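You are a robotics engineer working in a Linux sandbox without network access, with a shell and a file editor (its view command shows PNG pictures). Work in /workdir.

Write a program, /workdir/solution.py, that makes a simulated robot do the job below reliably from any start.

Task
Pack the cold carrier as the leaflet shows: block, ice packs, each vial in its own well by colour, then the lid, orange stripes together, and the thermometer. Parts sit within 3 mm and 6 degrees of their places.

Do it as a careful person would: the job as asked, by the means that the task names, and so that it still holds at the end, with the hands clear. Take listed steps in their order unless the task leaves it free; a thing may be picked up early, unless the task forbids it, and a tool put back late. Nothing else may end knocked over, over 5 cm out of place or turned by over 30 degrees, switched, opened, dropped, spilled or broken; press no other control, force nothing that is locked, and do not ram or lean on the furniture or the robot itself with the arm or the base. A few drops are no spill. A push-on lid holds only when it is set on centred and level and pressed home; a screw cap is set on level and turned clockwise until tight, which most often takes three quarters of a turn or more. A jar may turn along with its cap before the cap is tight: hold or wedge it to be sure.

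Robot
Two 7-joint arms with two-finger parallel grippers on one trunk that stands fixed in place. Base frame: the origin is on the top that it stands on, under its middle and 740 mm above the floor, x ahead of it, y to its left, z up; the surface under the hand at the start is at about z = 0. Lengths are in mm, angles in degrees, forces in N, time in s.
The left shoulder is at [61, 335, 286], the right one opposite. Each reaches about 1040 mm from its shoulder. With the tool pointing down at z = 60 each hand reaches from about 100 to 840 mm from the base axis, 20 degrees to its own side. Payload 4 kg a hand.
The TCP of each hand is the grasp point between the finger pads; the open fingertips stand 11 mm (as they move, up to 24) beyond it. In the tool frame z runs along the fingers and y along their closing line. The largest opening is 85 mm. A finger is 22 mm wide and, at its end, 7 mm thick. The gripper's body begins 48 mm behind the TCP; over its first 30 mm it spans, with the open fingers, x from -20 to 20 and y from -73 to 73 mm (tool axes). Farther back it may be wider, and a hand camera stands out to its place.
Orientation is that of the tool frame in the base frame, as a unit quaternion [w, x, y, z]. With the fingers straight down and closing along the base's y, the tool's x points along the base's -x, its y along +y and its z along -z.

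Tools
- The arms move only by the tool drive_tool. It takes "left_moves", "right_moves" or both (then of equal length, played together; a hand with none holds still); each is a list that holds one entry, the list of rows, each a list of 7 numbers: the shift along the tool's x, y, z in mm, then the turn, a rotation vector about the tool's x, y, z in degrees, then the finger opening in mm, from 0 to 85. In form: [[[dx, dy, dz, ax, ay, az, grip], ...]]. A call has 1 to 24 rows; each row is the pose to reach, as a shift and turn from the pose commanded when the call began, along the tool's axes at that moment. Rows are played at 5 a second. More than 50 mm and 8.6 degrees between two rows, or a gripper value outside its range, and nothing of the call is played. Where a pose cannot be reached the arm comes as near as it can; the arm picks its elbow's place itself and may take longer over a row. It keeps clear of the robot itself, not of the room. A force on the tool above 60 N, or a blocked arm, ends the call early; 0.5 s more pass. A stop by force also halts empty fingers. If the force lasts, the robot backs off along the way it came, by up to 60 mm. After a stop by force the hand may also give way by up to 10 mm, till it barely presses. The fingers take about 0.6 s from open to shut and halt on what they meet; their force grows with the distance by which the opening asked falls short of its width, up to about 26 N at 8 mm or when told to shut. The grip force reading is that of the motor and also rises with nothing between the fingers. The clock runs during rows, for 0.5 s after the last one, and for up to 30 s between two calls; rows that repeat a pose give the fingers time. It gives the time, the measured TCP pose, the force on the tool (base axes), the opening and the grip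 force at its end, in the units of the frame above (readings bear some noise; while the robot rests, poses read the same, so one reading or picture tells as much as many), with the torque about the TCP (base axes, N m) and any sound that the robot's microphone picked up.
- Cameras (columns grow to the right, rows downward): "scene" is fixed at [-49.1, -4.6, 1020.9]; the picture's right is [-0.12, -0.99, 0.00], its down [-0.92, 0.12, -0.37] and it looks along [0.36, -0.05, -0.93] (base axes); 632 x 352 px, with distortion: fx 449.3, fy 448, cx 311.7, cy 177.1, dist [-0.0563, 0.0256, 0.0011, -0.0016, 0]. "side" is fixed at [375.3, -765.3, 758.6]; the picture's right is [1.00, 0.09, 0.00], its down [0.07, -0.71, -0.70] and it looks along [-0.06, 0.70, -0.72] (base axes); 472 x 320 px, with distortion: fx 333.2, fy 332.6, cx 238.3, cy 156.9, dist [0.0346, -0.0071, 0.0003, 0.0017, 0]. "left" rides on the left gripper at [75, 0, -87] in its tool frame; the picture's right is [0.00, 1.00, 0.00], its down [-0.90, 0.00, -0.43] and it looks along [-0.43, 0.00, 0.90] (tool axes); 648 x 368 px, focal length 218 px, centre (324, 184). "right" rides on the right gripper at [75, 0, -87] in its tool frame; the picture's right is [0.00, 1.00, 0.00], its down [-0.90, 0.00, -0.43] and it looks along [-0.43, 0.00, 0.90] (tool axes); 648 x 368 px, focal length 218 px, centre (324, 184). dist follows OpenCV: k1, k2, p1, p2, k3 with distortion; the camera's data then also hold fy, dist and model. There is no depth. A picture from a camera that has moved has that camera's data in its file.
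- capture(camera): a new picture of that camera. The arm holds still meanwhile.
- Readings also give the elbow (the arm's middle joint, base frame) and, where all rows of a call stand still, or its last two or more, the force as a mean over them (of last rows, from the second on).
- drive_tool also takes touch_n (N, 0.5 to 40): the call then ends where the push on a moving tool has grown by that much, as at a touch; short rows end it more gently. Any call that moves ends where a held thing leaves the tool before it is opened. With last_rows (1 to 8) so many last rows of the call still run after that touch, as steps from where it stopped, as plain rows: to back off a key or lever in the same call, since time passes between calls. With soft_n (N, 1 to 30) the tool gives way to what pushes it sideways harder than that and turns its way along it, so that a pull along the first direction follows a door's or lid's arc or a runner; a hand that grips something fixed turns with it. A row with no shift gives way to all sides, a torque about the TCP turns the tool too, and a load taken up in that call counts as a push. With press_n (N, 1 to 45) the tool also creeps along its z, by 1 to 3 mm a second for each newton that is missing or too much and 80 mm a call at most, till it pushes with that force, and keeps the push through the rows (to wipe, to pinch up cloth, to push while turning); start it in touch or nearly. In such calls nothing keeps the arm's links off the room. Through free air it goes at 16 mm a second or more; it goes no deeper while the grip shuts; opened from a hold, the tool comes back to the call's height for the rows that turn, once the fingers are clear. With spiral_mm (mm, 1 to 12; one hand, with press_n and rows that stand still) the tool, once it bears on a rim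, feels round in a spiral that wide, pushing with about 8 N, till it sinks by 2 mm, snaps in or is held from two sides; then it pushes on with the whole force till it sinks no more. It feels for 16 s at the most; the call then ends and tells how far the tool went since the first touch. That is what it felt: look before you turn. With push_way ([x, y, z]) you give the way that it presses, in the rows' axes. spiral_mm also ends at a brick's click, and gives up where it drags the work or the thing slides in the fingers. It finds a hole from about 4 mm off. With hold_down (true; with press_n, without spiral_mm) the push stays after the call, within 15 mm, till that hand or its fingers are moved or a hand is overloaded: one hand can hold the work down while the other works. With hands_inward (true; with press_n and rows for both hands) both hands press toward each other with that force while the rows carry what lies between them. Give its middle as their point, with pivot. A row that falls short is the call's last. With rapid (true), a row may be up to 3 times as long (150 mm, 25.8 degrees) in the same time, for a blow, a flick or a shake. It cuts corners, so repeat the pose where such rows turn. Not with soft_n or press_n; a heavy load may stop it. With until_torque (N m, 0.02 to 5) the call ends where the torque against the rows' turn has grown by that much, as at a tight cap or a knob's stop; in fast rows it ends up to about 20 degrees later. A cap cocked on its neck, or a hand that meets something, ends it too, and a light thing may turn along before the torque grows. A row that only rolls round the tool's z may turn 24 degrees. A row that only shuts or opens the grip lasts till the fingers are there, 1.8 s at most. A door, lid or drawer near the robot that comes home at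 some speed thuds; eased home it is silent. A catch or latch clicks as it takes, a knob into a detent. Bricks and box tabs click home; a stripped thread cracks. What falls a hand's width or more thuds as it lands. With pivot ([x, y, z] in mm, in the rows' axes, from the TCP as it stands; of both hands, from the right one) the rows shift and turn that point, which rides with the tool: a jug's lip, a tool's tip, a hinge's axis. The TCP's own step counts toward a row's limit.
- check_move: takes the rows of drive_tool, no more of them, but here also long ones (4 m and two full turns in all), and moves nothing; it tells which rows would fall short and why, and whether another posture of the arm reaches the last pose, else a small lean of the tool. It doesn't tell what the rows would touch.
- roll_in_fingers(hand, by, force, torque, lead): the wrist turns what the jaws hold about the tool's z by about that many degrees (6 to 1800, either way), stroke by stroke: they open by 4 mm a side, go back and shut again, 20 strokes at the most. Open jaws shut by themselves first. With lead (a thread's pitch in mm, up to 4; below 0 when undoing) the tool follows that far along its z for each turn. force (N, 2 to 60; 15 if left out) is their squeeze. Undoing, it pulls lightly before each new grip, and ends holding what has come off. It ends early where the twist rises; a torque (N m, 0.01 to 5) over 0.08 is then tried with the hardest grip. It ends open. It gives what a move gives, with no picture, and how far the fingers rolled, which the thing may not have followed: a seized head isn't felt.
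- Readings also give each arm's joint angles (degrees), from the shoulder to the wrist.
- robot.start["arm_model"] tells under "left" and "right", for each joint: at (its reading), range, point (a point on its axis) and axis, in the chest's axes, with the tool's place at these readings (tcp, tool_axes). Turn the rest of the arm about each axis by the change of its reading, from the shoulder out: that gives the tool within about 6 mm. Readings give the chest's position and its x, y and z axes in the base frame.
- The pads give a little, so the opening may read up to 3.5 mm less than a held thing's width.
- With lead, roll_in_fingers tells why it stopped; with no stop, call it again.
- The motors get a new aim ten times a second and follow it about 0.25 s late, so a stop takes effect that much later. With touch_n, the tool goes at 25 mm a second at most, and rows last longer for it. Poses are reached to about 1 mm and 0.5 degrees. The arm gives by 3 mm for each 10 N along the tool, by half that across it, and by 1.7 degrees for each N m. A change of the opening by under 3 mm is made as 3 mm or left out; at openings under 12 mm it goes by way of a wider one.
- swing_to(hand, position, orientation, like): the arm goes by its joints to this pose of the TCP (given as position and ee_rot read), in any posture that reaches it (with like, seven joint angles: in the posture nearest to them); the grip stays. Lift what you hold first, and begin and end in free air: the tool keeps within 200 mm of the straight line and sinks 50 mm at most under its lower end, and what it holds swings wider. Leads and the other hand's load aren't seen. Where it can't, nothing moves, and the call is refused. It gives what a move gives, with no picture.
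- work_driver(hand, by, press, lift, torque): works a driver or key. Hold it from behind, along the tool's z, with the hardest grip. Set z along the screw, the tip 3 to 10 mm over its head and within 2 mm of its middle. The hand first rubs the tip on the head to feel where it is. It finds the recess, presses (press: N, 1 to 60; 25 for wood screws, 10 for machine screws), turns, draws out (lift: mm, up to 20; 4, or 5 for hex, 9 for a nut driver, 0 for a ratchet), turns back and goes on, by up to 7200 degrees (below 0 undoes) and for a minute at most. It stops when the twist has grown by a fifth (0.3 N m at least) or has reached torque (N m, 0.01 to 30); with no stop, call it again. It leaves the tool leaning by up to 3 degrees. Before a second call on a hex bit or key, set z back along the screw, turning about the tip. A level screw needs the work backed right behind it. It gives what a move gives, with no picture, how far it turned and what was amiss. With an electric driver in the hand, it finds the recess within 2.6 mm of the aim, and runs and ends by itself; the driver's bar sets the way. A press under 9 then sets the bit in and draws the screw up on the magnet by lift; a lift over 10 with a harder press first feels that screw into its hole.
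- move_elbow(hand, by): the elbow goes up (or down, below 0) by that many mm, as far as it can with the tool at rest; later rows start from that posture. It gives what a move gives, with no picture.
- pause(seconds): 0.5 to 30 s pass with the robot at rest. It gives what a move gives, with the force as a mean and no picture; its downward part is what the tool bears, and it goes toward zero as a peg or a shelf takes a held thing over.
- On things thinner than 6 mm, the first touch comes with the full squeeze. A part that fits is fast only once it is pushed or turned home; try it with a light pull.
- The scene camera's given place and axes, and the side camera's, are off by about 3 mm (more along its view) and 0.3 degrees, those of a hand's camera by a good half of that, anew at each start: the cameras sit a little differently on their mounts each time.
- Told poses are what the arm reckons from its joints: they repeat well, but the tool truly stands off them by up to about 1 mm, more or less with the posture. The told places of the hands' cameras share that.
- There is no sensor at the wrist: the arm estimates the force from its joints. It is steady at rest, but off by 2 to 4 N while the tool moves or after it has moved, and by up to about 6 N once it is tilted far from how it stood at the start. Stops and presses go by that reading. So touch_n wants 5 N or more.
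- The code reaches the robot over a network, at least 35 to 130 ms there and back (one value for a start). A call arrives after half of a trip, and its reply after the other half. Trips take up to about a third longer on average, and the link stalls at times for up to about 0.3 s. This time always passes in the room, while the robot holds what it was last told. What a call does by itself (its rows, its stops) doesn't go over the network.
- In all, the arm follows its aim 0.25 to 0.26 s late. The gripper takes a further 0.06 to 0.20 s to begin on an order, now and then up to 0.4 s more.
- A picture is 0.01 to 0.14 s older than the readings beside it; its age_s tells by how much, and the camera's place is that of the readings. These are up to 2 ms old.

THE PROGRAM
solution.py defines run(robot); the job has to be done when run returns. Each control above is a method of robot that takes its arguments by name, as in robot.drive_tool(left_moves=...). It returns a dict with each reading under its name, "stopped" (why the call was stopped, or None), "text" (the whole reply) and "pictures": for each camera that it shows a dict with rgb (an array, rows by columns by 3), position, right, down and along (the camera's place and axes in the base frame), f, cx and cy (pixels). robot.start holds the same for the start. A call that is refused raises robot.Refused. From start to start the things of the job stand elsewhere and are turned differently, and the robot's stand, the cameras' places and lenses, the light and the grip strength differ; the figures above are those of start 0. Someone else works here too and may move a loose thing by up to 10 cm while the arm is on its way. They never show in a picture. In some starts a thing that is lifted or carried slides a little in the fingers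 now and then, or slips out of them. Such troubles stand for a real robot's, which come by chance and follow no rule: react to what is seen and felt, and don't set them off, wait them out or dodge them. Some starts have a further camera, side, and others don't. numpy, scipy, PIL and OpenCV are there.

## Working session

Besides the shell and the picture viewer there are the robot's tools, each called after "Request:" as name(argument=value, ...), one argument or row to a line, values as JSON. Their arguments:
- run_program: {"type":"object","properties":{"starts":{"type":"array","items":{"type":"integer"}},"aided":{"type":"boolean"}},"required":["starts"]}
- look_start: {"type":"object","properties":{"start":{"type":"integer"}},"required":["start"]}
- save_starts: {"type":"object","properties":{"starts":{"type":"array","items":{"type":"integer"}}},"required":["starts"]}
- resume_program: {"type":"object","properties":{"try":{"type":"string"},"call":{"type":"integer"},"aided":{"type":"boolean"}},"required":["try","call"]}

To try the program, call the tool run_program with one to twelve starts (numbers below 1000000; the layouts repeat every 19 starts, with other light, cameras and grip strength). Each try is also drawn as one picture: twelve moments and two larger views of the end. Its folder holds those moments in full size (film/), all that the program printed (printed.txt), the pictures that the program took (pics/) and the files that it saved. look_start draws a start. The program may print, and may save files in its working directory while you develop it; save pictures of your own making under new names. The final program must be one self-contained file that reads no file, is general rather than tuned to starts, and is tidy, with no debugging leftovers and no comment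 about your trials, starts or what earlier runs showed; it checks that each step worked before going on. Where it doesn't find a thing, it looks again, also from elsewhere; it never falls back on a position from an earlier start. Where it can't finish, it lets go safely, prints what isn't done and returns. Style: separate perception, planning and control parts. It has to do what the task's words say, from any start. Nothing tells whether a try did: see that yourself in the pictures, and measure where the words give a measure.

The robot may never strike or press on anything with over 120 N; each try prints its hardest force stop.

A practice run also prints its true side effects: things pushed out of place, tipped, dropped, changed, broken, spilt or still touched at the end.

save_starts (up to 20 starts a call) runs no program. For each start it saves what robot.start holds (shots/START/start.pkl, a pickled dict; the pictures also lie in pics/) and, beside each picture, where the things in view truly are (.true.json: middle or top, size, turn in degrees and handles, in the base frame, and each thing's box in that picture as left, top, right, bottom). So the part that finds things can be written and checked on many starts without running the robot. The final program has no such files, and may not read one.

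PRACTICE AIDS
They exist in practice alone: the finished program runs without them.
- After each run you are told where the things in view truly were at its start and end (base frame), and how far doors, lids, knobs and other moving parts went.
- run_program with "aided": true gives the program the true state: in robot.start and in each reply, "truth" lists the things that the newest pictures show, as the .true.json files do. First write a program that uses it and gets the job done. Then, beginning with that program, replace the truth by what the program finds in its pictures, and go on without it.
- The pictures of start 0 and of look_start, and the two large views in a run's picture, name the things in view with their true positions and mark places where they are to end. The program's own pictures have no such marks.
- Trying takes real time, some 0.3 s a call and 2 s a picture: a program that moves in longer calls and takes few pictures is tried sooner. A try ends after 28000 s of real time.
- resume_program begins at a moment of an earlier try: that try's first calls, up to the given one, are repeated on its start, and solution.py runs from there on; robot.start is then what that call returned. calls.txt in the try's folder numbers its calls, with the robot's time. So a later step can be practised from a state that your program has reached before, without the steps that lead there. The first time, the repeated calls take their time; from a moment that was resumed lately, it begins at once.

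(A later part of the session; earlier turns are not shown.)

```bash
cd /workdir && cat src/g_job.py
```

```text
SURVEY = {"right": ((300, -260), (300, -40), (480, -40), (480, -260), (480, -480), (300, -480)),
          "left": ((300, 300), (300, 120), (480, 120), (480, 300), (480, 480), (300, 480))}
ATTEMPTS = 9
BACK_OFF = 50
HOPS = np.array([(3.5, 0), (-3.5, 0), (7, 0), (-7, 0), (0, 2), (0, -2)])  # across, along the pinch


class Packer:
    """Carries out the leaflet's steps, looking before and after each."""

    def __init__(self, robot):
        self.arms = {hand: Arm(robot, hand) for hand in SHOULDERS}
        self.scene = Scene()
        self.planner = Planner(self.scene)
        self.attempts = collections.Counter()

    def pack(self):
        self.first_survey()
        while self.undone():
            thing = self.scene.things[self.undone()[0]]
            self.attempts[thing] += 1
            if self.attempts[thing] > ATTEMPTS:
                raise Unfinished(f"the {thing.name} won't go in")
            try:
                self.carry_out(thing)
            except Mishap as mishap:
                print(f"Trying again: {mishap}.")
                self.recover()

    def undone(self):
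        if self.scene.things["base"].pose is None:
            return list(STEPS)
        return [name for name in STEPS if not self.scene.is_done(name)]

    # Moving about

    def travel(self, arm, goal):
        """Takes the first planned route that the arm can follow; tells if there was one."""
        routes = self.planner.routes(arm.hand, arm.aim, goal, arm.opening, arm.load)
        for path in itertools.islice(routes, 8):
            if len(path) < 4 or arm.can_follow(path):
                arm.follow(path)
                return True
        return False

    def straighten(self, arm):
        """Brings the arm into the posture that the planner reckons with."""
        home = tool_pose((380, SHOULDERS[arm.hand][1], 350))
        if not self.travel(arm, home):
            arm.rise(max(0, home[2, 3] - arm.aim[2, 3]))
        arm.swing(home)

    def move(self, arm, goal):
        if not self.travel(arm, goal):
            self.straighten(arm)
            if not self.travel(arm, goal):
                self.planner.failures.append((arm.hand, goal))
                raise Mishap(f"the {arm.hand} hand has no way to {goal[:3, 3].round()}")

    def park(self, arm):
        if max(apart(arm.aim, parking(arm.hand))) > 10:
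            self.move(arm, parking(arm.hand))

    def use(self, hand):
        """The arm of that hand, with the other one out of its way."""
        for arm in self.arms.values():
            if arm.hand != hand:
                self.park(arm)
        return self.arms[hand]

    # Looking

    def first_survey(self):
        """Calibrates the hand cameras on the open fingers and finds everything on the table."""
        views = []
        for hand, points in SURVEY.items():
            arm, shots = self.use(hand), []
            self.straighten(arm)
            for point in points:
                self.move(arm, tool_pose((*point, 300)))
                shots.append(arm.take_picture())
            arm.lens = calibrate([picture for picture, _, _ in shots])
            views += [View(picture, told @ arm.lens, 85) for picture, told, _ in shots]
            if np.mean([view.glare.mean() for view in views[-len(shots):]]) > 0.2:
                self.planner.dazzled.add(hand)
        if len(self.planner.dazzled) == 1:
            points = np.array([(*point, 0) for point in SURVEY[min(self.planner.dazzled)][:4]])
            views += self.look_over(points, 300)
        self.scene.find_missing(views)

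    def look_from(self, arm, poses):
        """The views, each with the tool's pose, from those of the poses that can be reached."""
        seen = []
        for pose in poses:
            if next(self.planner.routes(arm.hand, arm.aim, pose, arm.opening, arm.load), None):
                self.move(arm, pose)
                seen.append(arm.look())
        if not seen:
            raise Mishap("there is no place to look from")
        return seen

    def look_over(self, points, distance):
        """Views of points on the table. Each hand takes its side, or all if they lie together;
        a dazzled one takes only what the other can't reach."""
        sides = points[:, 1] if np.ptp(points[:, 1]) > 300 else np.full(len(points), points[:, 1].mean())
        sides = sides - sum(SHOULDERS[hand][1] for hand in self.planner.dazzled)
        views = []
        for hand, own in (("right", points[sides <= 0]), ("left", points[sides > 0])):
            poses = [self.planner.viewpoint(hand, point, distance) for point in own]
            poses = [pose for pose in poses if pose is not None]
            if poses:
                arm = self.use(hand)
                arm.order = 85
                views += [view for view, _ in self.look_from(arm, poses)]
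        return views

    def seek(self, thing):
        """Looks for a lost thing round its last place, then all over the table."""
        rounds = [(spots((300, 480), range(-480, 481, 192), [0]), 300, TABLE),
                  (spots((200, 360, 520), range(-480, 481, 160), [0]), 190, TABLE)]
        if thing.last_place is not None:
            ring = thing.last_place * [1, 1, 0] + [(-55, -70, 0), (55, -70, 0), (55, 70, 0), (-55, 70, 0)]
            rounds.insert(0, (ring, 190, around(thing.last_place, 170)))
        for points, distance, area in rounds:
            views = self.look_over(points[np.argsort(points[:, 1], kind="stable")], distance)
            if self.scene.find(thing, views, area):
                self.scene.review(views, thing)
                return
        if not thing.refuted:
            raise Unfinished(f"the {thing.name} is not to be found")
        thing.refuted.clear()
        raise Mishap(f"the {thing.name} has been overlooked")

    def close_viewpoints(self, arm, thing, holding):
        """Two poses to look at a thing from, the first if possible right behind one that holds it."""
        distance = 140 if thing.doubtful else 70
        hover = None
        if tilt(holding) > 158:
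            hover = self.planner.in_the_clear(arm.hand, holding @ shift(z=-distance), arm.opening)
        if hover is None:
            hover = self.planner.viewpoint(arm.hand, thing.middle, distance + 25, holding)
        if hover is None:
            self.planner.failures.append((arm.hand, holding))
            raise Mishap(f"there is no room to look at the {thing.name}")
        return [hover] + self.planner.beside(arm.hand, hover, 70, arm.opening)[:1]

    def inspect(self, arm, thing, pick):
        """Measures a thing from nearby, and ends near the pose to pick it."""
        views = [view for view, _ in self.look_from(arm, self.close_viewpoints(arm, thing, pick)[::-1])]
        if not self.scene.find(thing, views, around(thing.middle, 115), [thing.pose]):
            self.scene.refute(thing)
            raise Mishap(f"the {thing.name} is not where it was")
        self.scene.review(views, thing)

    # The steps

    def targets(self, thing):
        """The poses in which a part counts as seated, each with how much less it is wanted."""
        seat = self.scene.seat(thing.name)
        return [(seat @ turned, 60 * (thing.turn_known and index > 0))
                for index, turned in enumerate(symmetries(thing.shape))]

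    def plan(self, thing, hands):
        """The best transfer, and whether it ends in the seat rather than at a stop on the way."""
        tools = {hand: self.arms[hand].aim for hand in hands}
        if self.scene.is_seated(thing.name):
            return next(self.planner.transfers(tools, thing, self.targets(thing)[:1]), None), True
        direct = next(self.planner.transfers(tools, thing, self.targets(thing)), None)
        if direct and direct.cost < 260:
            return direct, True
        detour = next(self.planner.detours(tools, thing, self.targets(thing)), None)
        return (direct, True) if direct and not (detour and detour.cost < direct.cost + 80) else (detour, False)

    def carry_out(self, thing):
        for needed in (self.scene.things["base"], thing):
            if needed.pose is None:
                self.seek(needed)
        for _ in range(4):
            transfer, direct = self.plan(thing, self.arms)
            if transfer is None:
                raise Unfinished(f"the {thing.name} can't be taken where it is")
            arm, expected, from_afar = self.use(transfer.hand), thing.middle, thing.doubtful
            arm.order = transfer.opening
            self.inspect(arm, thing, transfer.pick)
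            if self.scene.is_done(thing.name):
                return
            if norm(thing.middle - expected) < 20 and (thing.doubtful or not from_afar):
                transfer, direct = self.plan(thing, [arm.hand])
                if transfer is not None:
                    break
        else:
            raise Mishap(f"the {thing.name} doesn't stay where it is seen")
        in_its_hole = self.scene.is_seated(thing.name)
        self.pick(arm, thing, transfer)
        if in_its_hole:
            arm.follow(next(path for path in (glide(arm.aim, transfer.place, way) for way in (False, True))
                            if can_pass(arm.hand, path)))
            arm.follow([transfer.place])
            self.let_go(arm, transfer.release)
        elif direct:
            self.insert(arm, thing)
        else:
            return self.set_down(arm, transfer)
        self.verify(arm, thing)

    def pick(self, arm, thing, transfer):
        arm.order = transfer.opening
        above = self.planner.in_the_clear(arm.hand, raised(transfer.pick, 25), arm.opening)
        self.planner.failures.append((arm.hand, transfer.pick))
        if above is None:
            raise Mishap(f"there is no room over the {thing.name}")
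        self.move(arm, above)
        if arm.lower(transfer.pick, 9, stops=(12,)):
            if arm.pose[2, 3] > transfer.pick[2, 3] + 3:
                raise Mishap(f"the fingers met something on the way to the {thing.name}")
            arm.rise(1)
        arm.grip(0)
        if abs(arm.width - transfer.grasp.width) > 4:
            if thing.doubtful:
                self.scene.refute(thing)
            arm.grip(transfer.opening)
            raise Mishap(f"the fingers didn't close on the {thing.name}")
        self.planner.failures.pop()
        off = (inv(arm.pose) @ transfer.pick)[:3, 3] * [1, 0, 1]
        arm.load = Thing(thing.name, thing.shape, shift(*off) @ inv(transfer.grasp.pose))
        arm.grasp = transfer.grasp
        self.scene.lose(thing)

    def placing(self, arm, targets):
        """The best way to bring the thing in the fingers to one of the targets."""
        grasp = Grasp(inv(arm.load.pose), arm.grasp.width, 0)
        thing = self.scene.things[arm.load.name]
        transfer = next(self.planner.transfers({arm.hand: arm.aim}, thing, targets, [grasp]), None)
        if transfer is None:
            raise Mishap(f"the {thing.name} can't be put in the way it is held")
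        return transfer

    def line_up(self, arm, thing):
        """Measures the load and the carrier from over the seat; gives the transfer that is left."""
        step, height = STEPS[thing.name], 25
        spread = 55 + 2 * np.abs(carry(arm.load.pose, thing.shape.skin)[:, 1]).max()
        for _ in range(4):
            place = self.placing(arm, self.targets(thing)).place
            hover = self.planner.in_the_clear(arm.hand, raised(place, step.depth + height), arm.opening, arm.load)
            if hover is None:
                raise Mishap("there is no room over the carrier")
            sides = self.planner.beside(arm.hand, hover, spread, arm.opening, arm.load)
            seen = self.look_from(arm, sides[:2] + [hover])
            close = [view.from_tool(tool) for view, tool in seen[-2:]]
            held = measure_load(arm.load, close, arm.width, -arm.aim[2, :3])
            if held is None and self.attempts[thing] == 1:
                raise Mishap(f"the {thing.name} hangs in the fingers in an unknown way")
            held = arm.load.pose if held is None else held
            dial = read_dial(held, close) if thing.shape is THERMOMETER else None
            if dial is not None:
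                held[:3, :3], thing.turn_known = dial[:3, :3], True
            arm.load.pose = held
            views = [view.past(Thing(thing.name, thing.shape, tool @ held)) for view, tool in seen]
            if not self.scene.follow_carrier(views):
                height += 70
                continue
            if step.support == "block":
                self.scene.refine_block(views)
            transfer = self.placing(arm, self.targets(thing))
            if height == 25 and max(apart(transfer.place, place)) < 20:
                return transfer
            height = 25
        raise Mishap("the carrier is not to be seen")

    def insert(self, arm, thing):
        depth = STEPS[thing.name].depth
        for _ in range(3):
            transfer = self.line_up(arm, thing)
            if self.feel_in(arm, transfer.place, depth):
                if thing.shape is LID:
                    arm.press(20)
                    arm.press(4)
                return self.let_go(arm, transfer.release)
            arm.rise(depth + 30 + transfer.place[2, 3] - arm.pose[2, 3])
        raise Mishap(f"the {thing.name} doesn't find its hole")

    def feel_in(self, arm, place, depth):
        """Lowers the load into its hole; tells whether it has come to bear deep in it.

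        A round thing would swivel in the fingers if it were dragged, so it hops in search of its
        hole; the others slide round in a spiral.
        """
        def height():
            return arm.pose[2, 3] - place[2, 3]

        if not arm.lower(raised(place, -10), 7, stops=(depth + 23, depth + 14)):
            return False
        if arm.load.shape.round:
            for hop in HOPS:
                if depth - 10 < height() < depth + 10:
                    aside = shift(*hop @ np.array([np.cross(place[:3, 1], [0, 0, 1]), place[:3, 1]]))
                    arm.follow([raised(arm.aim, 8), aside @ raised(place, height() + 8)])
                    if not arm.lower(aside @ raised(place, -10), 7):
                        return False
            if 2.5 < height() < depth - 10:
                arm.press(12)
        elif 2.5 < height() < depth + 10:
            arm.press(12)
            if height() > max(2.5, depth - 15):
                arm.press(12, spiral_mm=4)
        return height() < max(4, depth - 13) and norm((arm.pose - place)[:2, 3]) < 9

    def set_down(self, arm, transfer):
        above = self.planner.in_the_clear(arm.hand, raised(transfer.place, 30), arm.opening, arm.load)
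        if above is None:
            self.planner.failures.append((arm.hand, transfer.place))
            raise Mishap(f"there is no room to set the {arm.load.name} down")
        self.move(arm, above)
        arm.lower(raised(transfer.place, -40), 6)
        self.let_go(arm, transfer.release)

    def let_go(self, arm, opening):
        load, arm.load = arm.load, None
        self.scene.things[load.name].pose = arm.pose @ load.pose
        arm.grip(opening)
        arm.rise(BACK_OFF)

    def verify(self, arm, thing):
        """Looks whether a part has stayed where it was let go."""
        arm.order, thing.doubtful = 60, False
        poses = self.close_viewpoints(arm, thing, raised(arm.aim, -BACK_OFF))
        views = [view for view, _ in self.look_from(arm, poses)]
        if thing.shape is not LID:
            self.scene.follow_carrier(views)
        if not (self.scene.find(thing, views, None, [thing.pose]) and self.scene.is_seated(thing.name)
                or self.scene.find(thing, views, around(thing.middle, 115), [thing.pose])):
            self.scene.lose(thing)

    # Mishaps

    def recover(self):
        """Brings the hands into a safe state: empty, and clear of everything."""
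        for arm in self.arms.values():
            for attempt in range(6):
                try:
                    self.clear_hand(arm, attempt)
                    break
                except Mishap as mishap:
                    print(f"While putting things right, {mishap}.")
            else:
                raise Unfinished(f"the {arm.hand} hand can't be cleared")

    def clear_hand(self, arm, attempt):
        if arm.load and arm.width < 2:
            thing = self.scene.things[arm.load.name]
            thing.last_place, arm.load = carry(arm.pose @ arm.load.pose, thing.shape.middle), None
        if arm.load:
            arm.grasp = Grasp(arm.grasp.pose, arm.width, 0)
        if arm.pose[2, 3] < 200:
            arm.rise(60)
        if arm.load:
            ways = list(self.planner.ways_out(arm.hand, arm.aim, arm.load, arm.grasp.width))
            if not ways:
                raise Mishap(f"there is no place for the {arm.load.name}")
            self.set_down(arm, ways[attempt % len(ways)])

    def leave(self):
        """Lets go safely of whatever is still held, and takes the hands away."""
        for arm in self.arms.values():
            with contextlib.suppress(Mishap):
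                if arm.load:
                    arm.lower(raised(arm.aim, -arm.aim[2, 3]), 6)
                    self.let_go(arm, arm.width + 14)
            with contextlib.suppress(Mishap):
                self.park(arm)


def run(robot):
    packer = Packer(robot)
    try:
        packer.pack()
        print("The carrier is packed.")
    except (Mishap, Unfinished) as trouble:
        print(f"Stopped: {trouble}. Not done: {', '.join(packer.undone())}.")
    packer.leave()
```

```bash
cd /workdir && cat src/a_geometry.py src/b_things.py
```

```text
"""Packs the cold carrier as its leaflet shows.

Lengths are in mm, angles in degrees, poses are 4 x 4 matrices in the base frame. The file has
five parts: geometry, the things of the job, perception, planning and control.
"""
import collections
import contextlib
import copy
import functools
import heapq
import itertools
from dataclasses import dataclass, field

import cv2
import numpy as np
from numpy.linalg import inv, norm
from scipy.optimize import least_squares
from scipy.spatial.transform import Rotation

# ======================================================================================
# Geometry
# ======================================================================================


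def shift(x=0.0, y=0.0, z=0.0):
    pose = np.eye(4)
    pose[:3, 3] = x, y, z
    return pose


def turn(x=0.0, y=0.0, z=0.0):
    """The pose that turns by a rotation vector."""
    pose = np.eye(4)
    pose[:3, :3] = cv2.Rodrigues(np.radians([x, y, z]))[0]
    return pose


def rotation_vector(pose):
    return np.degrees(Rotation.from_matrix(pose[:3, :3]).as_rotvec())


def carry(pose, points):
    """Points of a pose's own frame in the outer frame; a stack of poses gives a stack."""
    if pose.ndim == 2:
        return points @ pose[:3, :3].T + pose[:3, 3]
    return points @ pose[:, :3, :3].transpose(0, 2, 1) + pose[:, None, :3, 3]


def heading(vector):
    return np.degrees(np.arctan2(vector[1], vector[0]))


def wrap(angle):
    return (angle + 180) % 360 - 180


def tilt(pose):
    """The angle between a pose's z axis and straight up."""
    return np.degrees(np.arccos(np.clip(pose[2, 2], -1, 1)))


def apart(first, second):
    """The distance and the angle between two poses."""
    between = inv(first) @ second
    return norm(between[:3, 3]), norm(rotation_vector(between))


def unit(vectors):
    return vectors / np.maximum(norm(vectors, axis=-1, keepdims=True), 1e-9)


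def spots(xs, ys, zs):
    return np.array(list(itertools.product(xs, ys, zs)), float)


class Prism:
    """An upright prism whose section is a rounded rectangle or a circle. Its upper and lower
    edges are rounded off by the bevel."""

    def __init__(self, length, width, radius, bottom, top, x=0.0, y=0.0, bevel=0.0):
        self.radius, self.bottom, self.top, self.bevel = radius, bottom, top, bevel
        self.middle = np.array([x, y, (bottom + top) / 2])
        self.half = np.array([length, width, top - bottom]) / 2
        self.core = self.half[:2] - radius

    def ring(self, spacing):
        """Points round the section, their outward normals and the length that each stands for."""
        points, normals, lengths = [], [], []
        for quarter, corner in enumerate(self.core * [[1, 1], [-1, 1], [-1, -1], [1, -1]]):
            out = np.array([np.cos(quarter * np.pi / 2), np.sin(quarter * np.pi / 2)])
            back = np.array([out[1], -out[0]])
            straight, arc = 2 * self.core[1 - quarter % 2], self.radius * np.pi / 2
            count = int(np.ceil(straight / spacing))
            for k in range(count):
                points.append(corner + self.radius * out + back * straight * (k + 0.5) / count)
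                normals.append(out)
                lengths.append(straight / count)
            count = round(arc / spacing) if self.core.any() else max(2, round(arc / spacing))
            for k in range(count):
                angle = (quarter + (k + 0.5) / count) * np.pi / 2
                normals.append([np.cos(angle), np.sin(angle)])
                points.append(corner + self.radius * np.array(normals[-1]))
                lengths.append(arc / count)
        return np.array(points) + self.middle[:2], np.array(normals), np.array(lengths)

    def flank(self, eyes, side):
        """Where the section's outline turns away from each eye, on its left or right side."""
        eyes = eyes[:, :2] - self.middle[:2]
        point = np.zeros_like(eyes)
        for _ in range(3):
            normal = unit(point - eyes)[:, ::-1] * [-side, side]
            point = np.sign(normal) * self.core + self.radius * normal
        return point + self.middle[:2], (np.abs(eyes) > self.half[:2] + 5).any(axis=1)

    def distance(self, points):
        """The distance of points from the prism, below zero inside it."""
        offset = np.abs(points - self.middle)
        flat = offset[..., :2] - self.core
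        sideways = (np.hypot(*np.moveaxis(np.maximum(flat, 0), -1, 0))
                    + np.minimum(flat.max(axis=-1), 0) - self.radius)
        upward = offset[..., 2] - self.half[2]
        return (np.hypot(np.maximum(sideways, 0), np.maximum(upward, 0))
                + np.minimum(np.maximum(sideways, upward), 0))

    def hides(self, points, eye, margin):
        """Whether the prism, grown by the margin, stands between each point and the eye."""
        start, ray = points - self.middle, eye - points + 1e-9
        half = self.half + margin
        if self.core.any():
            half[:2] -= 0.3 * self.radius * (margin < 0)
        ends = np.array([(-half - start) / ray, (half - start) / ray])
        enter = np.maximum(ends.min(axis=0).max(axis=-1), 0)
        leave = np.minimum(ends.max(axis=0).min(axis=-1), 1)
        if self.core.any():
            return enter < leave
        start, ray = start[..., :2], ray[..., :2]
        nearest = np.clip(-(start * ray).sum(-1) / (ray * ray).sum(-1), enter, leave)
        return (enter < leave) & (norm(start + nearest[..., None] * ray, axis=-1) < half[0])

    def surface(self, spacing):
        """Points all over the prism's sides and ends."""
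        ring = self.ring(spacing)[0] - self.middle[:2]
        levels = np.linspace(-1, 1, 1 + int(np.ceil(2 * self.half[2] / spacing)))
        scales = np.linspace(1, 0, 1 + int(np.ceil(self.half[:2].min() / spacing)))[1:]
        rings = [(1, level) for level in levels] + list(itertools.product(scales, (-1, 1)))
        return self.middle + np.vstack([
            np.column_stack([ring * scale, np.full(len(ring), level * self.half[2])])
            for scale, level in rings])


def cylinder(diameter, bottom, top, x=0.0, y=0.0, bevel=0.0):
    return Prism(diameter, diameter, diameter / 2, bottom, top, x, y, bevel)


# ======================================================================================
# The things of the job. Each has its frame in the middle of its foot, with z up.
# ======================================================================================

UPRIGHT = [(0, 0)]


@dataclass(eq=False)
class Shape:
    solids: list                                 # prisms that make up its body
    marks: list = field(default_factory=list)    # (flat prism, 1 if darker inside, -1 if lighter)
    patches: list = field(default_factory=list)  # (colour, points that show it)
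    rests: list = (UPRIGHT,)                     # groups of tilts (about x, y), likeliest first
    steady: tuple = ((0, 0),)                    # tilts in which to set it down, best first
    sinks: tuple = (0,)                          # how deep it may stand in a board
    sure: float = 0.45                           # the share of edges that leaves no doubt
    seams: tuple = ()                            # heights at which solids meet without an edge
    marks_only: bool = False                     # the solids' edges are not to be seen
    outlines: dict = field(default_factory=dict)

    def __post_init__(self):
        self.skin = np.vstack([solid.surface(min(12.0, solid.half.max())) for solid in self.solids])
        self.middle = (self.skin.min(axis=0) + self.skin.max(axis=0)) / 2
        self.height = self.skin[:, 2].max()
        self.girth = np.ptp(self.skin[:, :2], axis=0).min()
        self.reach = norm(self.skin - self.middle, axis=1).max()
        self.round = not any(solid.core.any() for solid in self.solids)
        self.probes = self.middle + self.reach * spots(*([[0], [0], (-1, 1)] if self.round
                                                         else [(-1, 1), [0], (0, 1)]))


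@dataclass(eq=False)
class Thing:
    name: str
    shape: Shape
    pose: np.ndarray = None
    last_place: np.ndarray = None                # where it was when it was lost
    turn_known: bool = False                     # of the thermometer: its needle has been seen
    doubtful: bool = False                       # the pictures bear its pose out only weakly
    refuted: list = field(default_factory=list)  # places where it seemed to be but wasn't

    @property
    def middle(self):
        return carry(self.pose, self.shape.middle)


WELLS = {"green": (-34, 14), "red": (0, 14), "white": (34, 14),
         "yellow": (-34, -14), "black": (0, -14), "blue": (34, -14)}
SLOTS = (-68, 68)
PORT = (56, 34)
BOARD_TOP = 16
HUB_HEIGHT, NEEDLE_ANGLE = 48.5, 31.2

BASE = Shape(
    [Prism(195.1, 115.1, 11.3, 0.7, 41.7), Prism(170.2, 89.2, 2.3, 41.7, 52)],
    [(Prism(99.4, 55.2, 0, 51.5, 51.5), 1), (Prism(160, 6, 0, 42.4, 42.4, y=-53), 0)]
    + [(Prism(19.3, 57, 0, 51.5, 51.5, x=x), 1) for x in SLOTS],
    [("orange", spots((-70, -35, 0, 35, 70), [-53], [42.5])),
     ("dark", spots((-70, 0, 70), (-36, 36), [52]))])
BLOCK = Shape(
    [Prism(97, 53.2, 1.5, 1, 42)],
    [(cylinder(14.3, 42, 42, x, y), 1) for x, y in WELLS.values()],
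    [("dim", spots((-34, 0, 34), (-14, 14), [42])), ("plain", spots((-17, 17), (-14, 14), [42]))],
    rests=[UPRIGHT, [(25, 0), (0, 20)], [(90, 0), (0, 90), (180, 0)]],
    steady=((0, 0), (0, 90), (90, 0), (180, 0)))
ICE_PACK = Shape(
    [Prism(17.9, 55.6, 5, 2.5, 63.5)],
    patches=[("ice", spots((-5, 5), (-22, 0, 22), (20, 40, 60)))],
    rests=[UPRIGHT, [(0, 90), (90, 0)], [(0, 35), (0, 70), (45, 0)]],
    steady=((0, 0), (90, 0), (0, 90)), sinks=(0, 12), sure=0.4)
LID = Shape(
    [Prism(196, 116, 12.8, 0, 69.3), Prism(58, 15.1, 2.2, 70, 92.5)],
    [(cylinder(18.5, 69.8, 69.8, *PORT), -1), (cylinder(6, 69.8, 69.8, *PORT), 1)],
    [("navy", spots((-88, -50, 88), (-48, 0, 48), [70])), ("dark", spots((-20, 0, 20), [0], [92])),
     ("plain", spots((52, 60), (30, 38), [70]))],
    rests=[UPRIGHT, [(18, 0), (-18, 0), (0, 14), (0, -14)]])
VIAL = [cylinder(13, 39, 50), cylinder(12.4, 12, 37), cylinder(12, 1.5, 12)]
VIALS = {colour: Shape(
    VIAL, seams=(12, 37, 39) if colour == "white" else (),
    patches=[("plain", spots([0], [0], (43, 49))) if colour == "white" else
             (colour, spots([0], [0], (16, 24, 31, 43, 49)))],
    rests=[UPRIGHT, [(90, 0)], [(180, 0), (60, 0), (120, 0)]],
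    steady=((0, 0), (90, 0)), sinks=(0, 12), sure=0.4)
    for colour in WELLS}
THERMOMETER = Shape(
    [cylinder(32, 34, 48, bevel=1.5), cylinder(4, 0.5, 36, bevel=2)],
    [(cylinder(28.8, 48, 48), -1)],
    rests=[UPRIGHT + [(180, 0)], [(90, 0)], [(40, 0), (68, 0)]],
    steady=((90, 0), (180, 0)), sinks=(12,), sure=0.4)
BOARD = Shape(
    [Prism(260, 280, 6, 0, 15.5)],
    patches=[("cream", np.vstack([spots((-120, 120), (-130, -65, 0, 65, 130), [16]),
                                  spots((-60, 0, 60), (-130, 130), [16])]))])
VIAL_HOLES = Shape(
    BOARD.solids, [(cylinder(14.5, 16, 16, x, y), 1) for x in (-75, 0, 75) for y in (-25, -90)],
    marks_only=True)
VIAL_BOARD = Shape(BOARD.solids + [cylinder(16, 16, 38, 75, 75)], VIAL_HOLES.marks, BOARD.patches)
LEAFLET = Shape(
    [Prism(420, 300, 0, -100, 0, y=150)], [(Prism(420, 300, 0, 0, 0, y=150), -1)],
    [("cream", spots((-205, -70, 70, 205), (5, 50), [0]))], marks_only=True)
# Finer shapes for what shows only from as near as a thing in the fingers is.
CLOSE_UPS = {
    ICE_PACK: Shape(ICE_PACK.solids, [(Prism(13.6, 51.6, 3, 66, 66), 0)], ICE_PACK.patches),
    THERMOMETER: Shape(THERMOMETER.solids,
                       THERMOMETER.marks + [(cylinder(2.6, HUB_HEIGHT, HUB_HEIGHT), 1)])}
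# A thermometer that stands face up: its side mirrors what is round it and shows no lower rim.
DIAL = Shape(THERMOMETER.solids, CLOSE_UPS[THERMOMETER].marks, seams=(34,))
LEAFLET_STANCE = shift(z=5) @ turn(z=-90) @ turn(x=60)

# The leaflet: each part in its order, with its seat in the frame of the carrier's base, the part
# that has the hole for it, and how deep it goes into that hole.
Step = collections.namedtuple("Step", "seat support depth")
STEPS = {"block": Step(shift(z=24), "base", 28),
         "first ice pack": Step(shift(SLOTS[0], 0, 16), "base", 36),
         "second ice pack": Step(shift(SLOTS[1], 0, 16), "base", 36),
         **{f"{colour} vial": Step(shift(*well, 40), "block", 26) for colour, well in WELLS.items()},
         "lid": Step(shift(z=42), "base", 10),
         "thermometer": Step(shift(*PORT, 78), "lid", 35)}


def symmetries(shape):
    """The turns that leave a shape looking the same."""
    if shape.round:
        return [turn(z=angle) for angle in range(0, 360, 15)]
    turns = {LID: [], BLOCK: [(0, 0, 180)], ICE_PACK: [(0, 0, 180), (180, 0, 0), (0, 180, 0)]}[shape]
    return [shift(*shape.middle) @ turn(*axes) @ shift(*-shape.middle) for axes in [(0, 0, 0)] + turns]
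```

```bash
cd /workdir && cat src/c_perception.py
```

```text
# ======================================================================================
# Perception
# ======================================================================================

HUES = {"red": (0, 18), "orange": (-38, 16), "yellow": (-79, 16), "green": (-140, 22),
        "blue": (120, 16), "navy": (137, 12), "ice": (156, 10)}
SHADES = {"cream": (0, 0.25), "plain": (-0.5, -0.1), "dim": (0.2, -0.3), "dark": (-0.15, -0.5),
          "black": (-0.15, -0.5)}
CAMERA_MOUNT = shift(75.1, 0, -87.1) @ turn(y=-25.49) @ turn(z=90)


def fingertip(opening):
    """How far the fingertips stand beyond the TCP."""
    return np.sqrt(57.15 ** 2 - (opening / 2 - 5.8) ** 2) - 32.8


def finger_pieces(opening):
    """The corners of the convex pieces of both fingers, in the tool frame."""
    y, z = opening / 2, fingertip(opening)
    pad = [(11, y, z), (11, y + 7, z), (11, y + 8, z - 38), (11, y, z - 38)]
    links = [(12, y + 7, z - 19), (12, y + 12, z - 19), (13.5, y + 32, z - 52),
             (13.5, y / 2 + 54, -100), (19.5, 5, -88), (19.5, y + 1, z - 42)]
    return [np.vstack([np.multiply(piece, (x, side, 1)) for x in (-1, 1)])
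            for piece in (pad, links) for side in (-1, 1)]


def sample(image, uv, smooth=True):
    """The image's values at a two-dimensional array of places."""
    return cv2.remap(image, uv.astype(np.float32), None,
                     cv2.INTER_LINEAR if smooth else cv2.INTER_NEAREST)


class View:
    """A picture of a hand camera with the camera's pose, and what is derived from it."""

    def __init__(self, picture, camera, opening):
        self.camera, self.eye = camera, camera[:3, 3]
        self.distance = self.eye[2]  # about how far away the things in it are
        self.focal = picture["f"]
        self.centre = np.array([picture["cx"], picture["cy"]]) - 0.5
        self.rgb = picture["rgb"].astype(np.float32)
        red, green, blue = np.moveaxis(self.rgb, -1, 0)
        self.channels = np.dstack([0.3 * red + 0.59 * green + 0.11 * blue,
                                   1.5 * (red - green), 0.75 * (red + green) - 1.5 * blue])
        self.channels[..., 1:] = cv2.GaussianBlur(self.channels[..., 1:], (0, 0), 0.6)
        self.clear = self._clear_of_gripper(opening)
        self.glare = self.rgb.max(axis=2) > 250  # where colours are bleached
        self.edges, self.noise = self._find_edges()
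        self.maps, self.spreads = {}, {}

    def _clear_of_gripper(self, opening):
        clear = np.ones(self.rgb.shape[:2], np.uint8)
        for piece in finger_pieces(opening):
            uv = self.pixels(carry(inv(CAMERA_MOUNT), piece))
            cv2.fillConvexPoly(clear, cv2.convexHull(np.round(uv).astype(np.int32)), 0)
        clear[int(self.centre[1] + 0.64 * self.focal):] = 0
        return cv2.erode(clear, np.ones((5, 5)), borderValue=0)

    def _find_edges(self):
        """Thin edges as vectors of their doubled angle, and the slope that the grain causes."""
        smooth = cv2.GaussianBlur(self.channels, (0, 0), 0.8)
        dx, dy = (cv2.Sobel(smooth, cv2.CV_32F, *order, scale=1 / 8) for order in ((1, 0), (0, 1)))
        doubled = (dx * dx - dy * dy).sum(axis=2) + 2j * (dx * dy).sum(axis=2)
        slope, angle = np.sqrt(np.abs(doubled)), np.angle(doubled)
        noise = max(1.5, 2.0 * float(np.median(slope[self.clear > 0])))
        grid = np.dstack(np.indices(slope.shape)[::-1])
        across = np.dstack([np.cos(angle / 2), np.sin(angle / 2)])
        near, far = ([sample(slope, grid + side * step * across) for side in (-1, 1)]
                     for step in (1.0, 3.0))
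        ridge = (slope - np.minimum(*far)).clip(0) * (slope >= np.maximum(*near)) * self.clear
        weight = ridge ** 2 / (ridge ** 2 + noise ** 2)
        return np.dstack([weight * np.cos(angle), weight * np.sin(angle)]), noise

    def spread_edges(self, blur):
        """The edges, widened so that a line that passes nearby still meets them."""
        if blur not in self.spreads:
            spread = cv2.GaussianBlur(self.edges, (0, 0), blur) * (2.5 * blur)
            self.spreads[blur] = spread / np.maximum(norm(spread, axis=2, keepdims=True), 1)
        return self.spreads[blur]

    def likeness(self, colour):
        """How much each pixel has that colour, from 0 to 1, whatever the light is like."""
        if "chroma" not in self.maps:
            logs = np.log(cv2.GaussianBlur(self.rgb, (0, 0), 0.6) + 5)
            chroma = (logs[..., 0] - logs[..., 1]) + 1j * (logs[..., 2] - logs[..., 1])
            grey = (np.abs(chroma + 0.12j) < 0.2) & (self.clear > 0)
            cast = np.median(chroma[grey].real) + 1j * np.median(chroma[grey].imag)
            self.maps["chroma"] = chroma - cast
            self.maps["light"] = logs[..., 1] - np.median(logs[..., 1][grey]) + 0.25 * self.glare
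        if colour not in self.maps:
            chroma, light = self.maps["chroma"], self.maps["light"]
            vivid = np.clip((np.abs(chroma) - 0.14) / 0.16, 0, 1)
            if colour in HUES:
                hue, width = HUES[colour]
                off = wrap(np.angle(chroma, deg=True) - hue) / (width + 20 * self.glare)
                like = vivid * np.exp(-0.5 * off ** 2)
            else:
                start, full = SHADES[colour]
                like = (1 - vivid) * np.clip((light - start) / (full - start), 0, 1)
            self.maps[colour] = like.astype(np.float32)
        return self.maps[colour]

    def from_tool(self, tool):
        """A copy of the view that is told in the frame of the tool, to look at its load."""
        view = copy.copy(self)
        view.camera = inv(tool) @ self.camera
        view.eye, view.distance = view.camera[:3, 3], 160
        return view

    def past(self, load):
        """A copy of the view with the part masked out that a thing in the hand covers."""
        kept = np.ones_like(self.clear)
        for solid in load.shape.solids:
            uv = self.pixels(carry(inv(self.camera) @ load.pose, solid.surface(12)))
            cv2.fillConvexPoly(kept, cv2.convexHull(np.round(uv).astype(np.int32)), 0)
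        view = copy.copy(self)
        view.clear = self.clear * cv2.erode(kept, np.ones((7, 7)))
        view.edges, view.spreads = self.edges * view.clear[..., None], {}
        return view

    def without(self, things):
        """A copy of the view that lacks the edges which these things account for."""
        kept = np.ones_like(self.clear)
        for thing in things:
            outline = Outline.of(thing.shape, 2.0)
            points, _, uv, _, length = (a[0] for a in outline.project(self, thing.pose[None]))
            shown = (length > 0) & (outline.large | (thing.shape.reach < 30))
            shown[shown] = ~outline.hidden(self, thing.pose, points[shown], [])
            columns, rows = np.round(uv[shown]).astype(int).T
            kept[rows, columns] = 0
            if thing.shape is LEAFLET:
                face = carry(inv(self.camera) @ thing.pose, LEAFLET.marks[0][0].surface(30))
                if (face[:, 2] > 20).any():
                    corners = np.round(self.pixels(face[face[:, 2] > 20])).astype(np.int32)
                    cv2.fillConvexPoly(kept, cv2.convexHull(corners), 0)
        view = copy.copy(self)
        view.edges, view.spreads = self.edges * cv2.erode(kept, np.ones((5, 5)))[..., None], {}
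        return view

    def colours(self, image, points):
        """The values of an image of this view at points of the base frame."""
        uv = self.pixels(carry(inv(self.camera), points))
        return np.concatenate([sample(image, uv[None, first:first + 30000])[0]
                               for first in range(0, len(uv), 30000)])

    def pixels(self, points):
        """Where points of the camera's frame lie in the picture."""
        return points[..., :2] / np.maximum(points[..., 2:], 1) * self.focal + self.centre

    def shows(self, points):
        """Whether points of the base frame lie in the picture, clear of the gripper."""
        uv = self.pixels(carry(inv(self.camera), np.reshape(points, (-1, 3))))
        column, row = np.round(uv).astype(int).T
        rows, columns = self.clear.shape
        return self.clear[row.clip(0, rows - 1), column.clip(0, columns - 1)] > 0

    def is_near(self, points, shape):
        """Whether a shape at each of the points is near enough to be worth looking for."""
        return norm(points - self.eye, axis=1) < 1.35 * self.distance + shape.reach

    def hidden(self, points, things):
        """Whether one of the things stands in front of each point of the base frame."""
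        hidden = np.zeros(points.shape[:-1], bool)
        for thing in things:
            back = inv(thing.pose)
            own, eye = carry(back, points), carry(back, self.eye)
            for solid in thing.shape.solids:
                hidden |= solid.hides(own, eye, 0.5 if solid.top > 20 else -0.5)
        return hidden


class Outline:
    """Points along all the edges that a shape may show."""

    def __init__(self, shape, spacing):
        self.shape = shape
        solids = [] if shape.marks_only else shape.solids
        rings = [(solid, height, face, 1, 0) for solid in solids
                 for height, face in ((solid.top, 1), (solid.bottom, -1))
                 if solid.half[:2].max() > spacing / 2 and height not in shape.seams]
        rings += [(mark, mark.top, 1, 0, darker) for mark, darker in shape.marks]
        rows = [[x, y, height, -ny, nx, 0, nx * sided, ny * sided, face, length, darker,
                 prism.bevel, prism.half.max() > 20]
                for prism, height, face, sided, darker in rings
                for (x, y), (nx, ny), length in zip(*prism.ring(spacing))]
        self.flanks = []
        for solid, side in itertools.product(solids, (-1, 1)):
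            count = int(np.ceil(2 * solid.half[2] / spacing))
            length = 2 * (solid.half[2] - solid.bevel) / count
            self.flanks.append((solid, side, slice(len(rows), len(rows) + count)))
            rows += [[0, 0, solid.bottom + solid.bevel + (k + 0.5) * length, 0, 0, 1, 0, 0, 0,
                      length, 0, 0, solid.half.max() > 20] for k in range(count)]
        rows = np.array(rows, np.float32)
        self.points, self.tangents, self.sides = rows[:, :3], rows[:, 3:6], rows[:, 6:8]
        self.faces, self.lengths, self.darker, self.bevels = rows[:, 8:12].T
        self.large = rows[:, 12] > 0

    @classmethod
    def of(cls, shape, spacing):
        if spacing not in shape.outlines:
            shape.outlines[spacing] = cls(shape, spacing)
        return shape.outlines[spacing]

    def project(self, view, poses):
        """For a stack of poses: the points in the shape's frame and in the camera's, their
        pixels, the edges' directions there, and the length in pixels that each point shows."""
        local = (inv(view.camera) @ poses).astype(np.float32)
        eyes = -np.einsum("nij,ni->nj", local[:, :3, :3], local[:, :3, 3])
        beside = eyes[:, :2] @ self.sides.T - (self.points[:, :2] * self.sides).sum(axis=1)
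        over = (eyes[:, 2:] - self.points[:, 2]) * self.faces
        facing = (beside > 0) | (over > 0)
        points = np.tile(self.points, (len(poses), 1, 1))
        if self.bevels.any():
            slant = np.arctan2(np.abs(over) * (beside * over < 0), np.abs(beside))
            points[..., :2] += (self.bevels * (np.sin(slant) - 1))[..., None] * self.sides
            points[..., 2] += self.bevels * (np.cos(slant) - 1) * self.faces
        for solid, side, span in self.flanks:
            place, outside = solid.flank(eyes, side)
            points[:, span, :2], facing[:, span] = place[:, None], outside[:, None]
        seen = carry(local, points)
        depth = np.maximum(seen[..., 2:], 1)
        rays = seen[..., :2] / depth
        tangents = self.tangents @ local[:, :3, :3].transpose(0, 2, 1)
        along = (tangents[..., :2] - rays * tangents[..., 2:]) * (view.focal / depth)
        scale = np.hypot(along[..., 0], along[..., 1]) + 1e-6
        uv = rays * view.focal + view.centre.astype(np.float32)
        length = facing * sample(view.clear, uv, smooth=False) * scale * self.lengths
        return points, seen, uv, along / scale[..., None], length

    def hidden(self, view, pose, points, others):
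        """Which of the points the shape's own body or other things hide."""
        eye = carry(inv(pose), view.eye)
        hidden = view.hidden(carry(pose, points), others)
        for solid in self.shape.solids:
            hidden |= solid.hides(points, eye, -1.2)
        return hidden


def in_sight(shape, poses, view):
    """The indices of the poses that the view shows from nearby, in handy portions."""
    middles = carry(poses, shape.middle[None])[:, 0]
    chosen = np.flatnonzero(view.is_near(middles, shape) & (view.shows(middles) | (shape.reach > 80)))
    return [chosen[first:first + 2000] for first in range(0, len(chosen), 2000)]


def rate_places(shape, places, views):
    """A quick measure of how many of the views show any edges round each place."""
    sums = np.zeros((2, len(places)))
    for view in views:
        blur = 0.5 * shape.reach * view.focal / view.distance
        clear_edges = (norm(view.edges, axis=2) > 0.55).astype(np.float32)
        busy = np.minimum(cv2.GaussianBlur(clear_edges, (0, 0), blur) * blur / 0.5, 1)
        shown = view.shows(places) & view.is_near(places, shape)
        if shown.any():
            sums[:, shown] += [view.colours(busy, places[shown]), np.ones(shown.sum())]
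    return sums[0] / (sums[1] + 0.3)


def rate_colours(shape, poses, views):
    """A quick measure of how well the views show the shape's colours at each pose."""
    sums = np.zeros((2, max(1, len(shape.patches)), len(poses)))
    for view in views if shape.patches else ():
        for part in in_sight(shape, poses, view):
            local = inv(view.camera) @ poses[part]
            for index, (colour, points) in enumerate(shape.patches):
                uv = view.pixels(carry(local, points))
                clear = sample(view.clear, uv, smooth=False)
                sums[0, index, part] += (sample(view.likeness(colour), uv) * clear).mean(axis=1)
                sums[1, index, part] += clear.mean(axis=1)
    return (sums[0] / (sums[1] + 0.3)).mean(axis=0)


def rate_edges(shape, poses, views, step):
    """A quick measure of how well the views show the shape's edges within a step of each pose."""
    outline = Outline.of(shape, max(9.0, round(shape.reach / 2.5)))
    matched, total = np.zeros((2, len(poses)))
    for view in views:
        blur = max(0.7, round(step * view.focal / view.distance * 0.8) / 2)
        for part in in_sight(shape, poses, view):
            _, _, uv, along, length = outline.project(view, poses[part])
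            matched[part] += (edge_match(view, blur, uv, along) * length).sum(axis=1)
            total[part] += length.sum(axis=1)
    return matched / (total + 2 * shape.reach)


def edge_match(view, blur, uv, along):
    """1 where the picture has an edge in that direction, -1 where one runs across it."""
    found = sample(view.spread_edges(blur), uv)
    x, y = along[..., 0], along[..., 1]
    return found[..., 0] * (y * y - x * x) - found[..., 1] * (2 * x * y)


def judge(shape, pose, views, others, held=False):
    """The share of the shape's visible edges and colours that the views bear out, and the
    length of those edges in pixels. Edges that fall on each other count once, and those across
    the main direction count apart, since a long line alone proves little. Of a held thing, those
    from finger to finger count most, and shades of grey not at all, since it is in the hand's
    shadow."""
    outline = Outline.of(shape, 2.0 if shape.reach < 50 else 5.0)
    patches = [patch for patch in shape.patches if patch[0] in HUES or not held]
    matched, total = np.zeros((2, 2))
    colours = np.zeros((len(patches), 2))
    for view in views:
        points, _, uv, along, length = outline.project(view, pose[None])
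        if not length.any():
            continue
        length = length[0] * ~outline.hidden(view, pose, points[0], others)
        cell = np.unique(np.round(uv[0] / 3) @ [1, 1j], return_inverse=True)[1]
        length *= np.minimum(1, np.maximum(length, 4.5) / (np.bincount(cell, length)[cell] + 1e-6))
        doubled = (along[0] @ [1, 1j]) ** 2
        lengthwise = doubled.real < 0.5 if held else (doubled * np.conj(doubled @ length)).real > 0
        groups = np.array([lengthwise, ~lengthwise]) * length
        matched += groups @ edge_match(view, 0.9, uv, along)[0]
        total += groups.sum(axis=1)
        for sums, (colour, points) in zip(colours, patches):
            points = carry(pose, points)
            shown = view.shows(points) & ~view.hidden(points, others)
            sums += view.colours(view.likeness(colour), points) @ shown, shown.sum()
    colour = np.mean([like / count for like, count in colours if count] or [1.0])
    weights = (0.3, 0.7) if held else (0.6, 0.4)
    return matched / (total + shape.reach / 2) @ weights, colour, total.sum()


def clutter(shape, pose, views):
    """The share of a shape's surroundings that is covered with edges."""
    ring = cylinder(2, 0, 0).ring(0.17)[1] @ np.eye(2, 3)
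    points = carry(pose, shape.middle) + np.vstack([ring * (shape.reach + gap) for gap in (8, 14, 20, 26)])
    busy = np.concatenate([norm(view.colours(view.spread_edges(0.9), points), axis=1)[view.shows(points)]
                           for view in views]) > 0.45
    return busy.sum() / (len(busy) + 1)


def exposure(shape, pose, views, others):
    """The largest share of a shape that one of the views shows."""
    skin = carry(pose, shape.skin)
    shown = [(view, skin[view.shows(skin)]) for view in views]
    return max([(~view.hidden(points, others)).sum() for view, points in shown if len(points)],
               default=0) / len(skin)


def find_steps(view, uv, normals, darker, reach):
    """The distance along each normal to the clearest step in colour, and its clearness."""
    offsets = np.arange(-reach - 2, reach + 2.01, 0.25)
    line = uv[:, None] + offsets[:, None] * normals[:, None]
    aside = normals[:, None, ::-1] * [0.7, -0.7]
    profile = (sample(view.channels, line + aside) + sample(view.channels, line - aside)) / 2
    kernel = np.arange(-7, 8) * np.exp(-0.5 * (np.arange(-7, 8) / 2.4) ** 2)
    change = cv2.filter2D(profile, -1, kernel[None] * 4 / (kernel @ np.arange(-7, 8)))
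    slope = norm(change, axis=2) * (change[..., 0] * darker[:, None] >= 0)
    before, here, after = slope[:, 7:-9], slope[:, 8:-8], slope[:, 9:-7]
    merit = np.sqrt(here) * np.exp(-(offsets[8:-8] / reach) ** 2) * (here > before) * (here >= after)
    best = np.arange(len(uv)), merit.argmax(axis=1)
    before, here, after = before[best], here[best], after[best]
    fraction = 0.5 * (before - after) / np.minimum(before - 2 * here + after, -1e-6)
    clearness = (merit[best] > 0) * here ** 2 / (here ** 2 + (2 * view.noise) ** 2)
    return offsets[8:-8][best[1]] + 0.25 * fraction.clip(-1, 1), clearness


def fit(shape, guess, views, others, freedom, reaches=(4, 3, 2, 1.5, 1.5), pivot=None):
    """Moves a guessed pose till the shape's edges lie on those of the views.

    freedom tells how far the pivot, by default the shape's middle, may shift along, and the
    shape turn about, the axes of the views' frame.
    """
    outline = Outline.of(shape, 2.0 if shape.reach < 50 else 5.0)
    pivot = shape.middle if pivot is None else pivot
    middle = carry(guess, pivot)
    stiffness = np.diag(1 / np.square(freedom, dtype=float))
    pose, change, hidden = guess, np.zeros(6), {}
    for reach in reaches:
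        rows, misses, weights = [], [], []
        for view in views:
            points, seen, uv, along, length = (a[0] for a in outline.project(view, pose[None]))
            if not length.any():
                continue
            if view not in hidden or reach == reaches[2]:
                hidden[view] = outline.hidden(view, pose, points, others)
            use = (length > 0.2) & ~hidden[view]
            if not use.any():
                continue
            normals, seen = along[use, ::-1] * [-1, 1], seen[use]
            offset, clearness = find_steps(view, uv[use], normals, outline.darker[use], reach)
            depthwise = -(normals * seen[:, :2]).sum(axis=1) / seen[:, 2]
            pull = np.column_stack([normals, depthwise]) * view.focal / seen[:, 2:]
            pull = pull @ view.camera[:3, :3].T
            lever = (points[use] - pivot) @ pose[:3, :3].T
            rows.append(np.hstack([pull, np.radians(np.cross(lever, pull))]))
            misses.append(offset)
            weights.append(clearness * np.minimum(length[use], 3) * (1 + np.abs(outline.darker[use])))
        if not rows:
            break
        rows, misses, weights = np.vstack(rows), np.concatenate(misses), np.concatenate(weights)
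        step = np.zeros(6)
        for scale in reach * np.array([0.6, 0.4, 0.25, 0.25]):
            weighted = rows.T * (weights / (1 + ((misses - rows @ step) / scale) ** 2) ** 2)
            step = np.linalg.solve(weighted @ rows + stiffness, weighted @ misses - stiffness @ change)
        change += step
        pose = shift(*(middle + change[:3])) @ turn(*change[3:]) @ shift(*-middle) @ guess
    return pose


def best_apart(poses, scores, count, spacing, shape):
    """The best poses, leaving out those that nearly repeat a better one."""
    order = np.argsort(-scores)[:40 * count]
    probes = carry(poses[order], shape.probes).reshape(len(order), -1)
    kept, open_ = [], np.ones(len(order), bool)
    while open_.any() and len(kept) < count:
        kept.append(open_.argmax())
        open_ &= np.abs(probes - probes[kept[-1]]).max(axis=1) > spacing
    return poses[order[kept]], scores[order[kept]]


def search(shape, poses, views, step, freedom):
    """The likeliest poses of a shape, closed in on from a stack of poses that lie a step apart."""
    colours = rate_colours(shape, poses, views)
    likely = colours >= (0.6 if shape.reach < 150 else 0.4) * colours.max()
    poses = poses[likely]
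    scores = rate_edges(shape, poses, views, step) + 0.5 * colours[likely]
    dice = np.random.default_rng(0)
    loose = np.array(freedom) > 1
    beam, finalists = (90, 14) if shape.reach < 40 else (30, 5)
    while step > 1.2:
        poses, scores = best_apart(poses, scores, beam, 1.5 * step, shape)
        step, beam = step / 1.6, max(finalists, int(beam / 1.6))
        for _ in range(2):
            moves = dice.uniform(-1, 1, (len(poses), 24, 6)) * loose * step
            moves[:, 0] = 0
            turns = Rotation.from_rotvec(moves[..., 3:].reshape(-1, 3) / shape.reach).as_matrix()
            trials = np.repeat(poses, 24, axis=0)
            middles = carry(trials, shape.middle[None])[:, 0] + moves[..., :3].reshape(-1, 3)
            trials[:, :3, :3] = turns @ trials[:, :3, :3]
            trials[:, :3, 3] = middles - trials[:, :3, :3] @ shape.middle
            rated = rate_edges(shape, trials, views, step) + 0.5 * rate_colours(shape, trials, views)
            rated = rated.reshape(-1, 24)
            poses = trials.reshape(-1, 24, 4, 4)[np.arange(len(poses)), rated.argmax(axis=1)]
            scores = rated.max(axis=1)
    return best_apart(poses, scores, finalists, 4, shape)[0]


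def stances(shape, tilts, step):
    """Poses of a shape that rests at the origin with one of the tilts, facing any way."""
    poses = []
    for lean in tilts:
        pose = turn(*lean)
        middle, low = carry(pose, shape.middle), carry(pose, shape.skin)[:, 2].min()
        pose = shift(-middle[0], -middle[1], -low * any(lean)) @ pose
        count = int(np.ceil(2 * np.pi * shape.reach / (1.5 * step)))
        if shape.round and lean[0] % 180 == 0:
            count = 1
        poses += [turn(z=360 * k / count) @ pose for k in range(count)]
    return np.array(poses)


def calibrate(pictures):
    """How a hand camera truly sits in its told frame, from pictures of the open finger pads."""
    lines = [((7, 42.87, 11.45), (-7, 42.87, 11.45), 10, 1),
             ((-11, 42.87, 4), (-11, 42.87, -23), 14, 1),
             ((11, 44.25, 4), (11, 44.25, -23), 14, -1),
             ((11, 49.5, -8), (11, 49.5, -23), 8, 1),
             ((11, 46, -26.13), (11, 48.5, -26.13), 4, -1)]
    points = np.vstack([np.linspace(first, last, count) for first, last, count, _ in lines])
    tangents = np.vstack([[np.subtract(last, first)] * count for first, last, count, _ in lines])
    darker = np.concatenate([[sign] * count for _, _, count, sign in lines])
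    points, tangents = (np.vstack([half, half * [1, -1, 1]]) for half in (points, unit(tangents)))
    darker = np.concatenate([darker, -darker])

    def solve(view):
        def project(error, spots_):
            return view.pixels(carry(inv(CAMERA_MOUNT @ shift(*error[:3]) @ turn(*error[3:6])), spots_))

        error = np.zeros(7)
        for reach in (7, 4, 2.5, 2):
            uv = project(error, points)
            normals = unit(project(error, points + 0.1 * tangents) - uv)[:, ::-1] * [-1, 1]
            normals *= darker[:, None]
            offset, clearness = find_steps(view, uv, normals, np.ones(len(uv)), reach)
            found = uv + offset[:, None] * normals
            error = least_squares(lambda e: np.concatenate([
                np.sqrt(clearness) * (((found - project(e, points)) * normals).sum(1) - e[6]) / 0.15,
                e / [1.2, 1.2, 1.2, 0.1, 0.1, 0.1, 0.3]]), error, loss="soft_l1").x
        return error

    error = np.median([solve(View(picture, np.eye(4), 85)) for picture in pictures], axis=0)
    return shift(*error[:3]) @ turn(*error[3:6])
```

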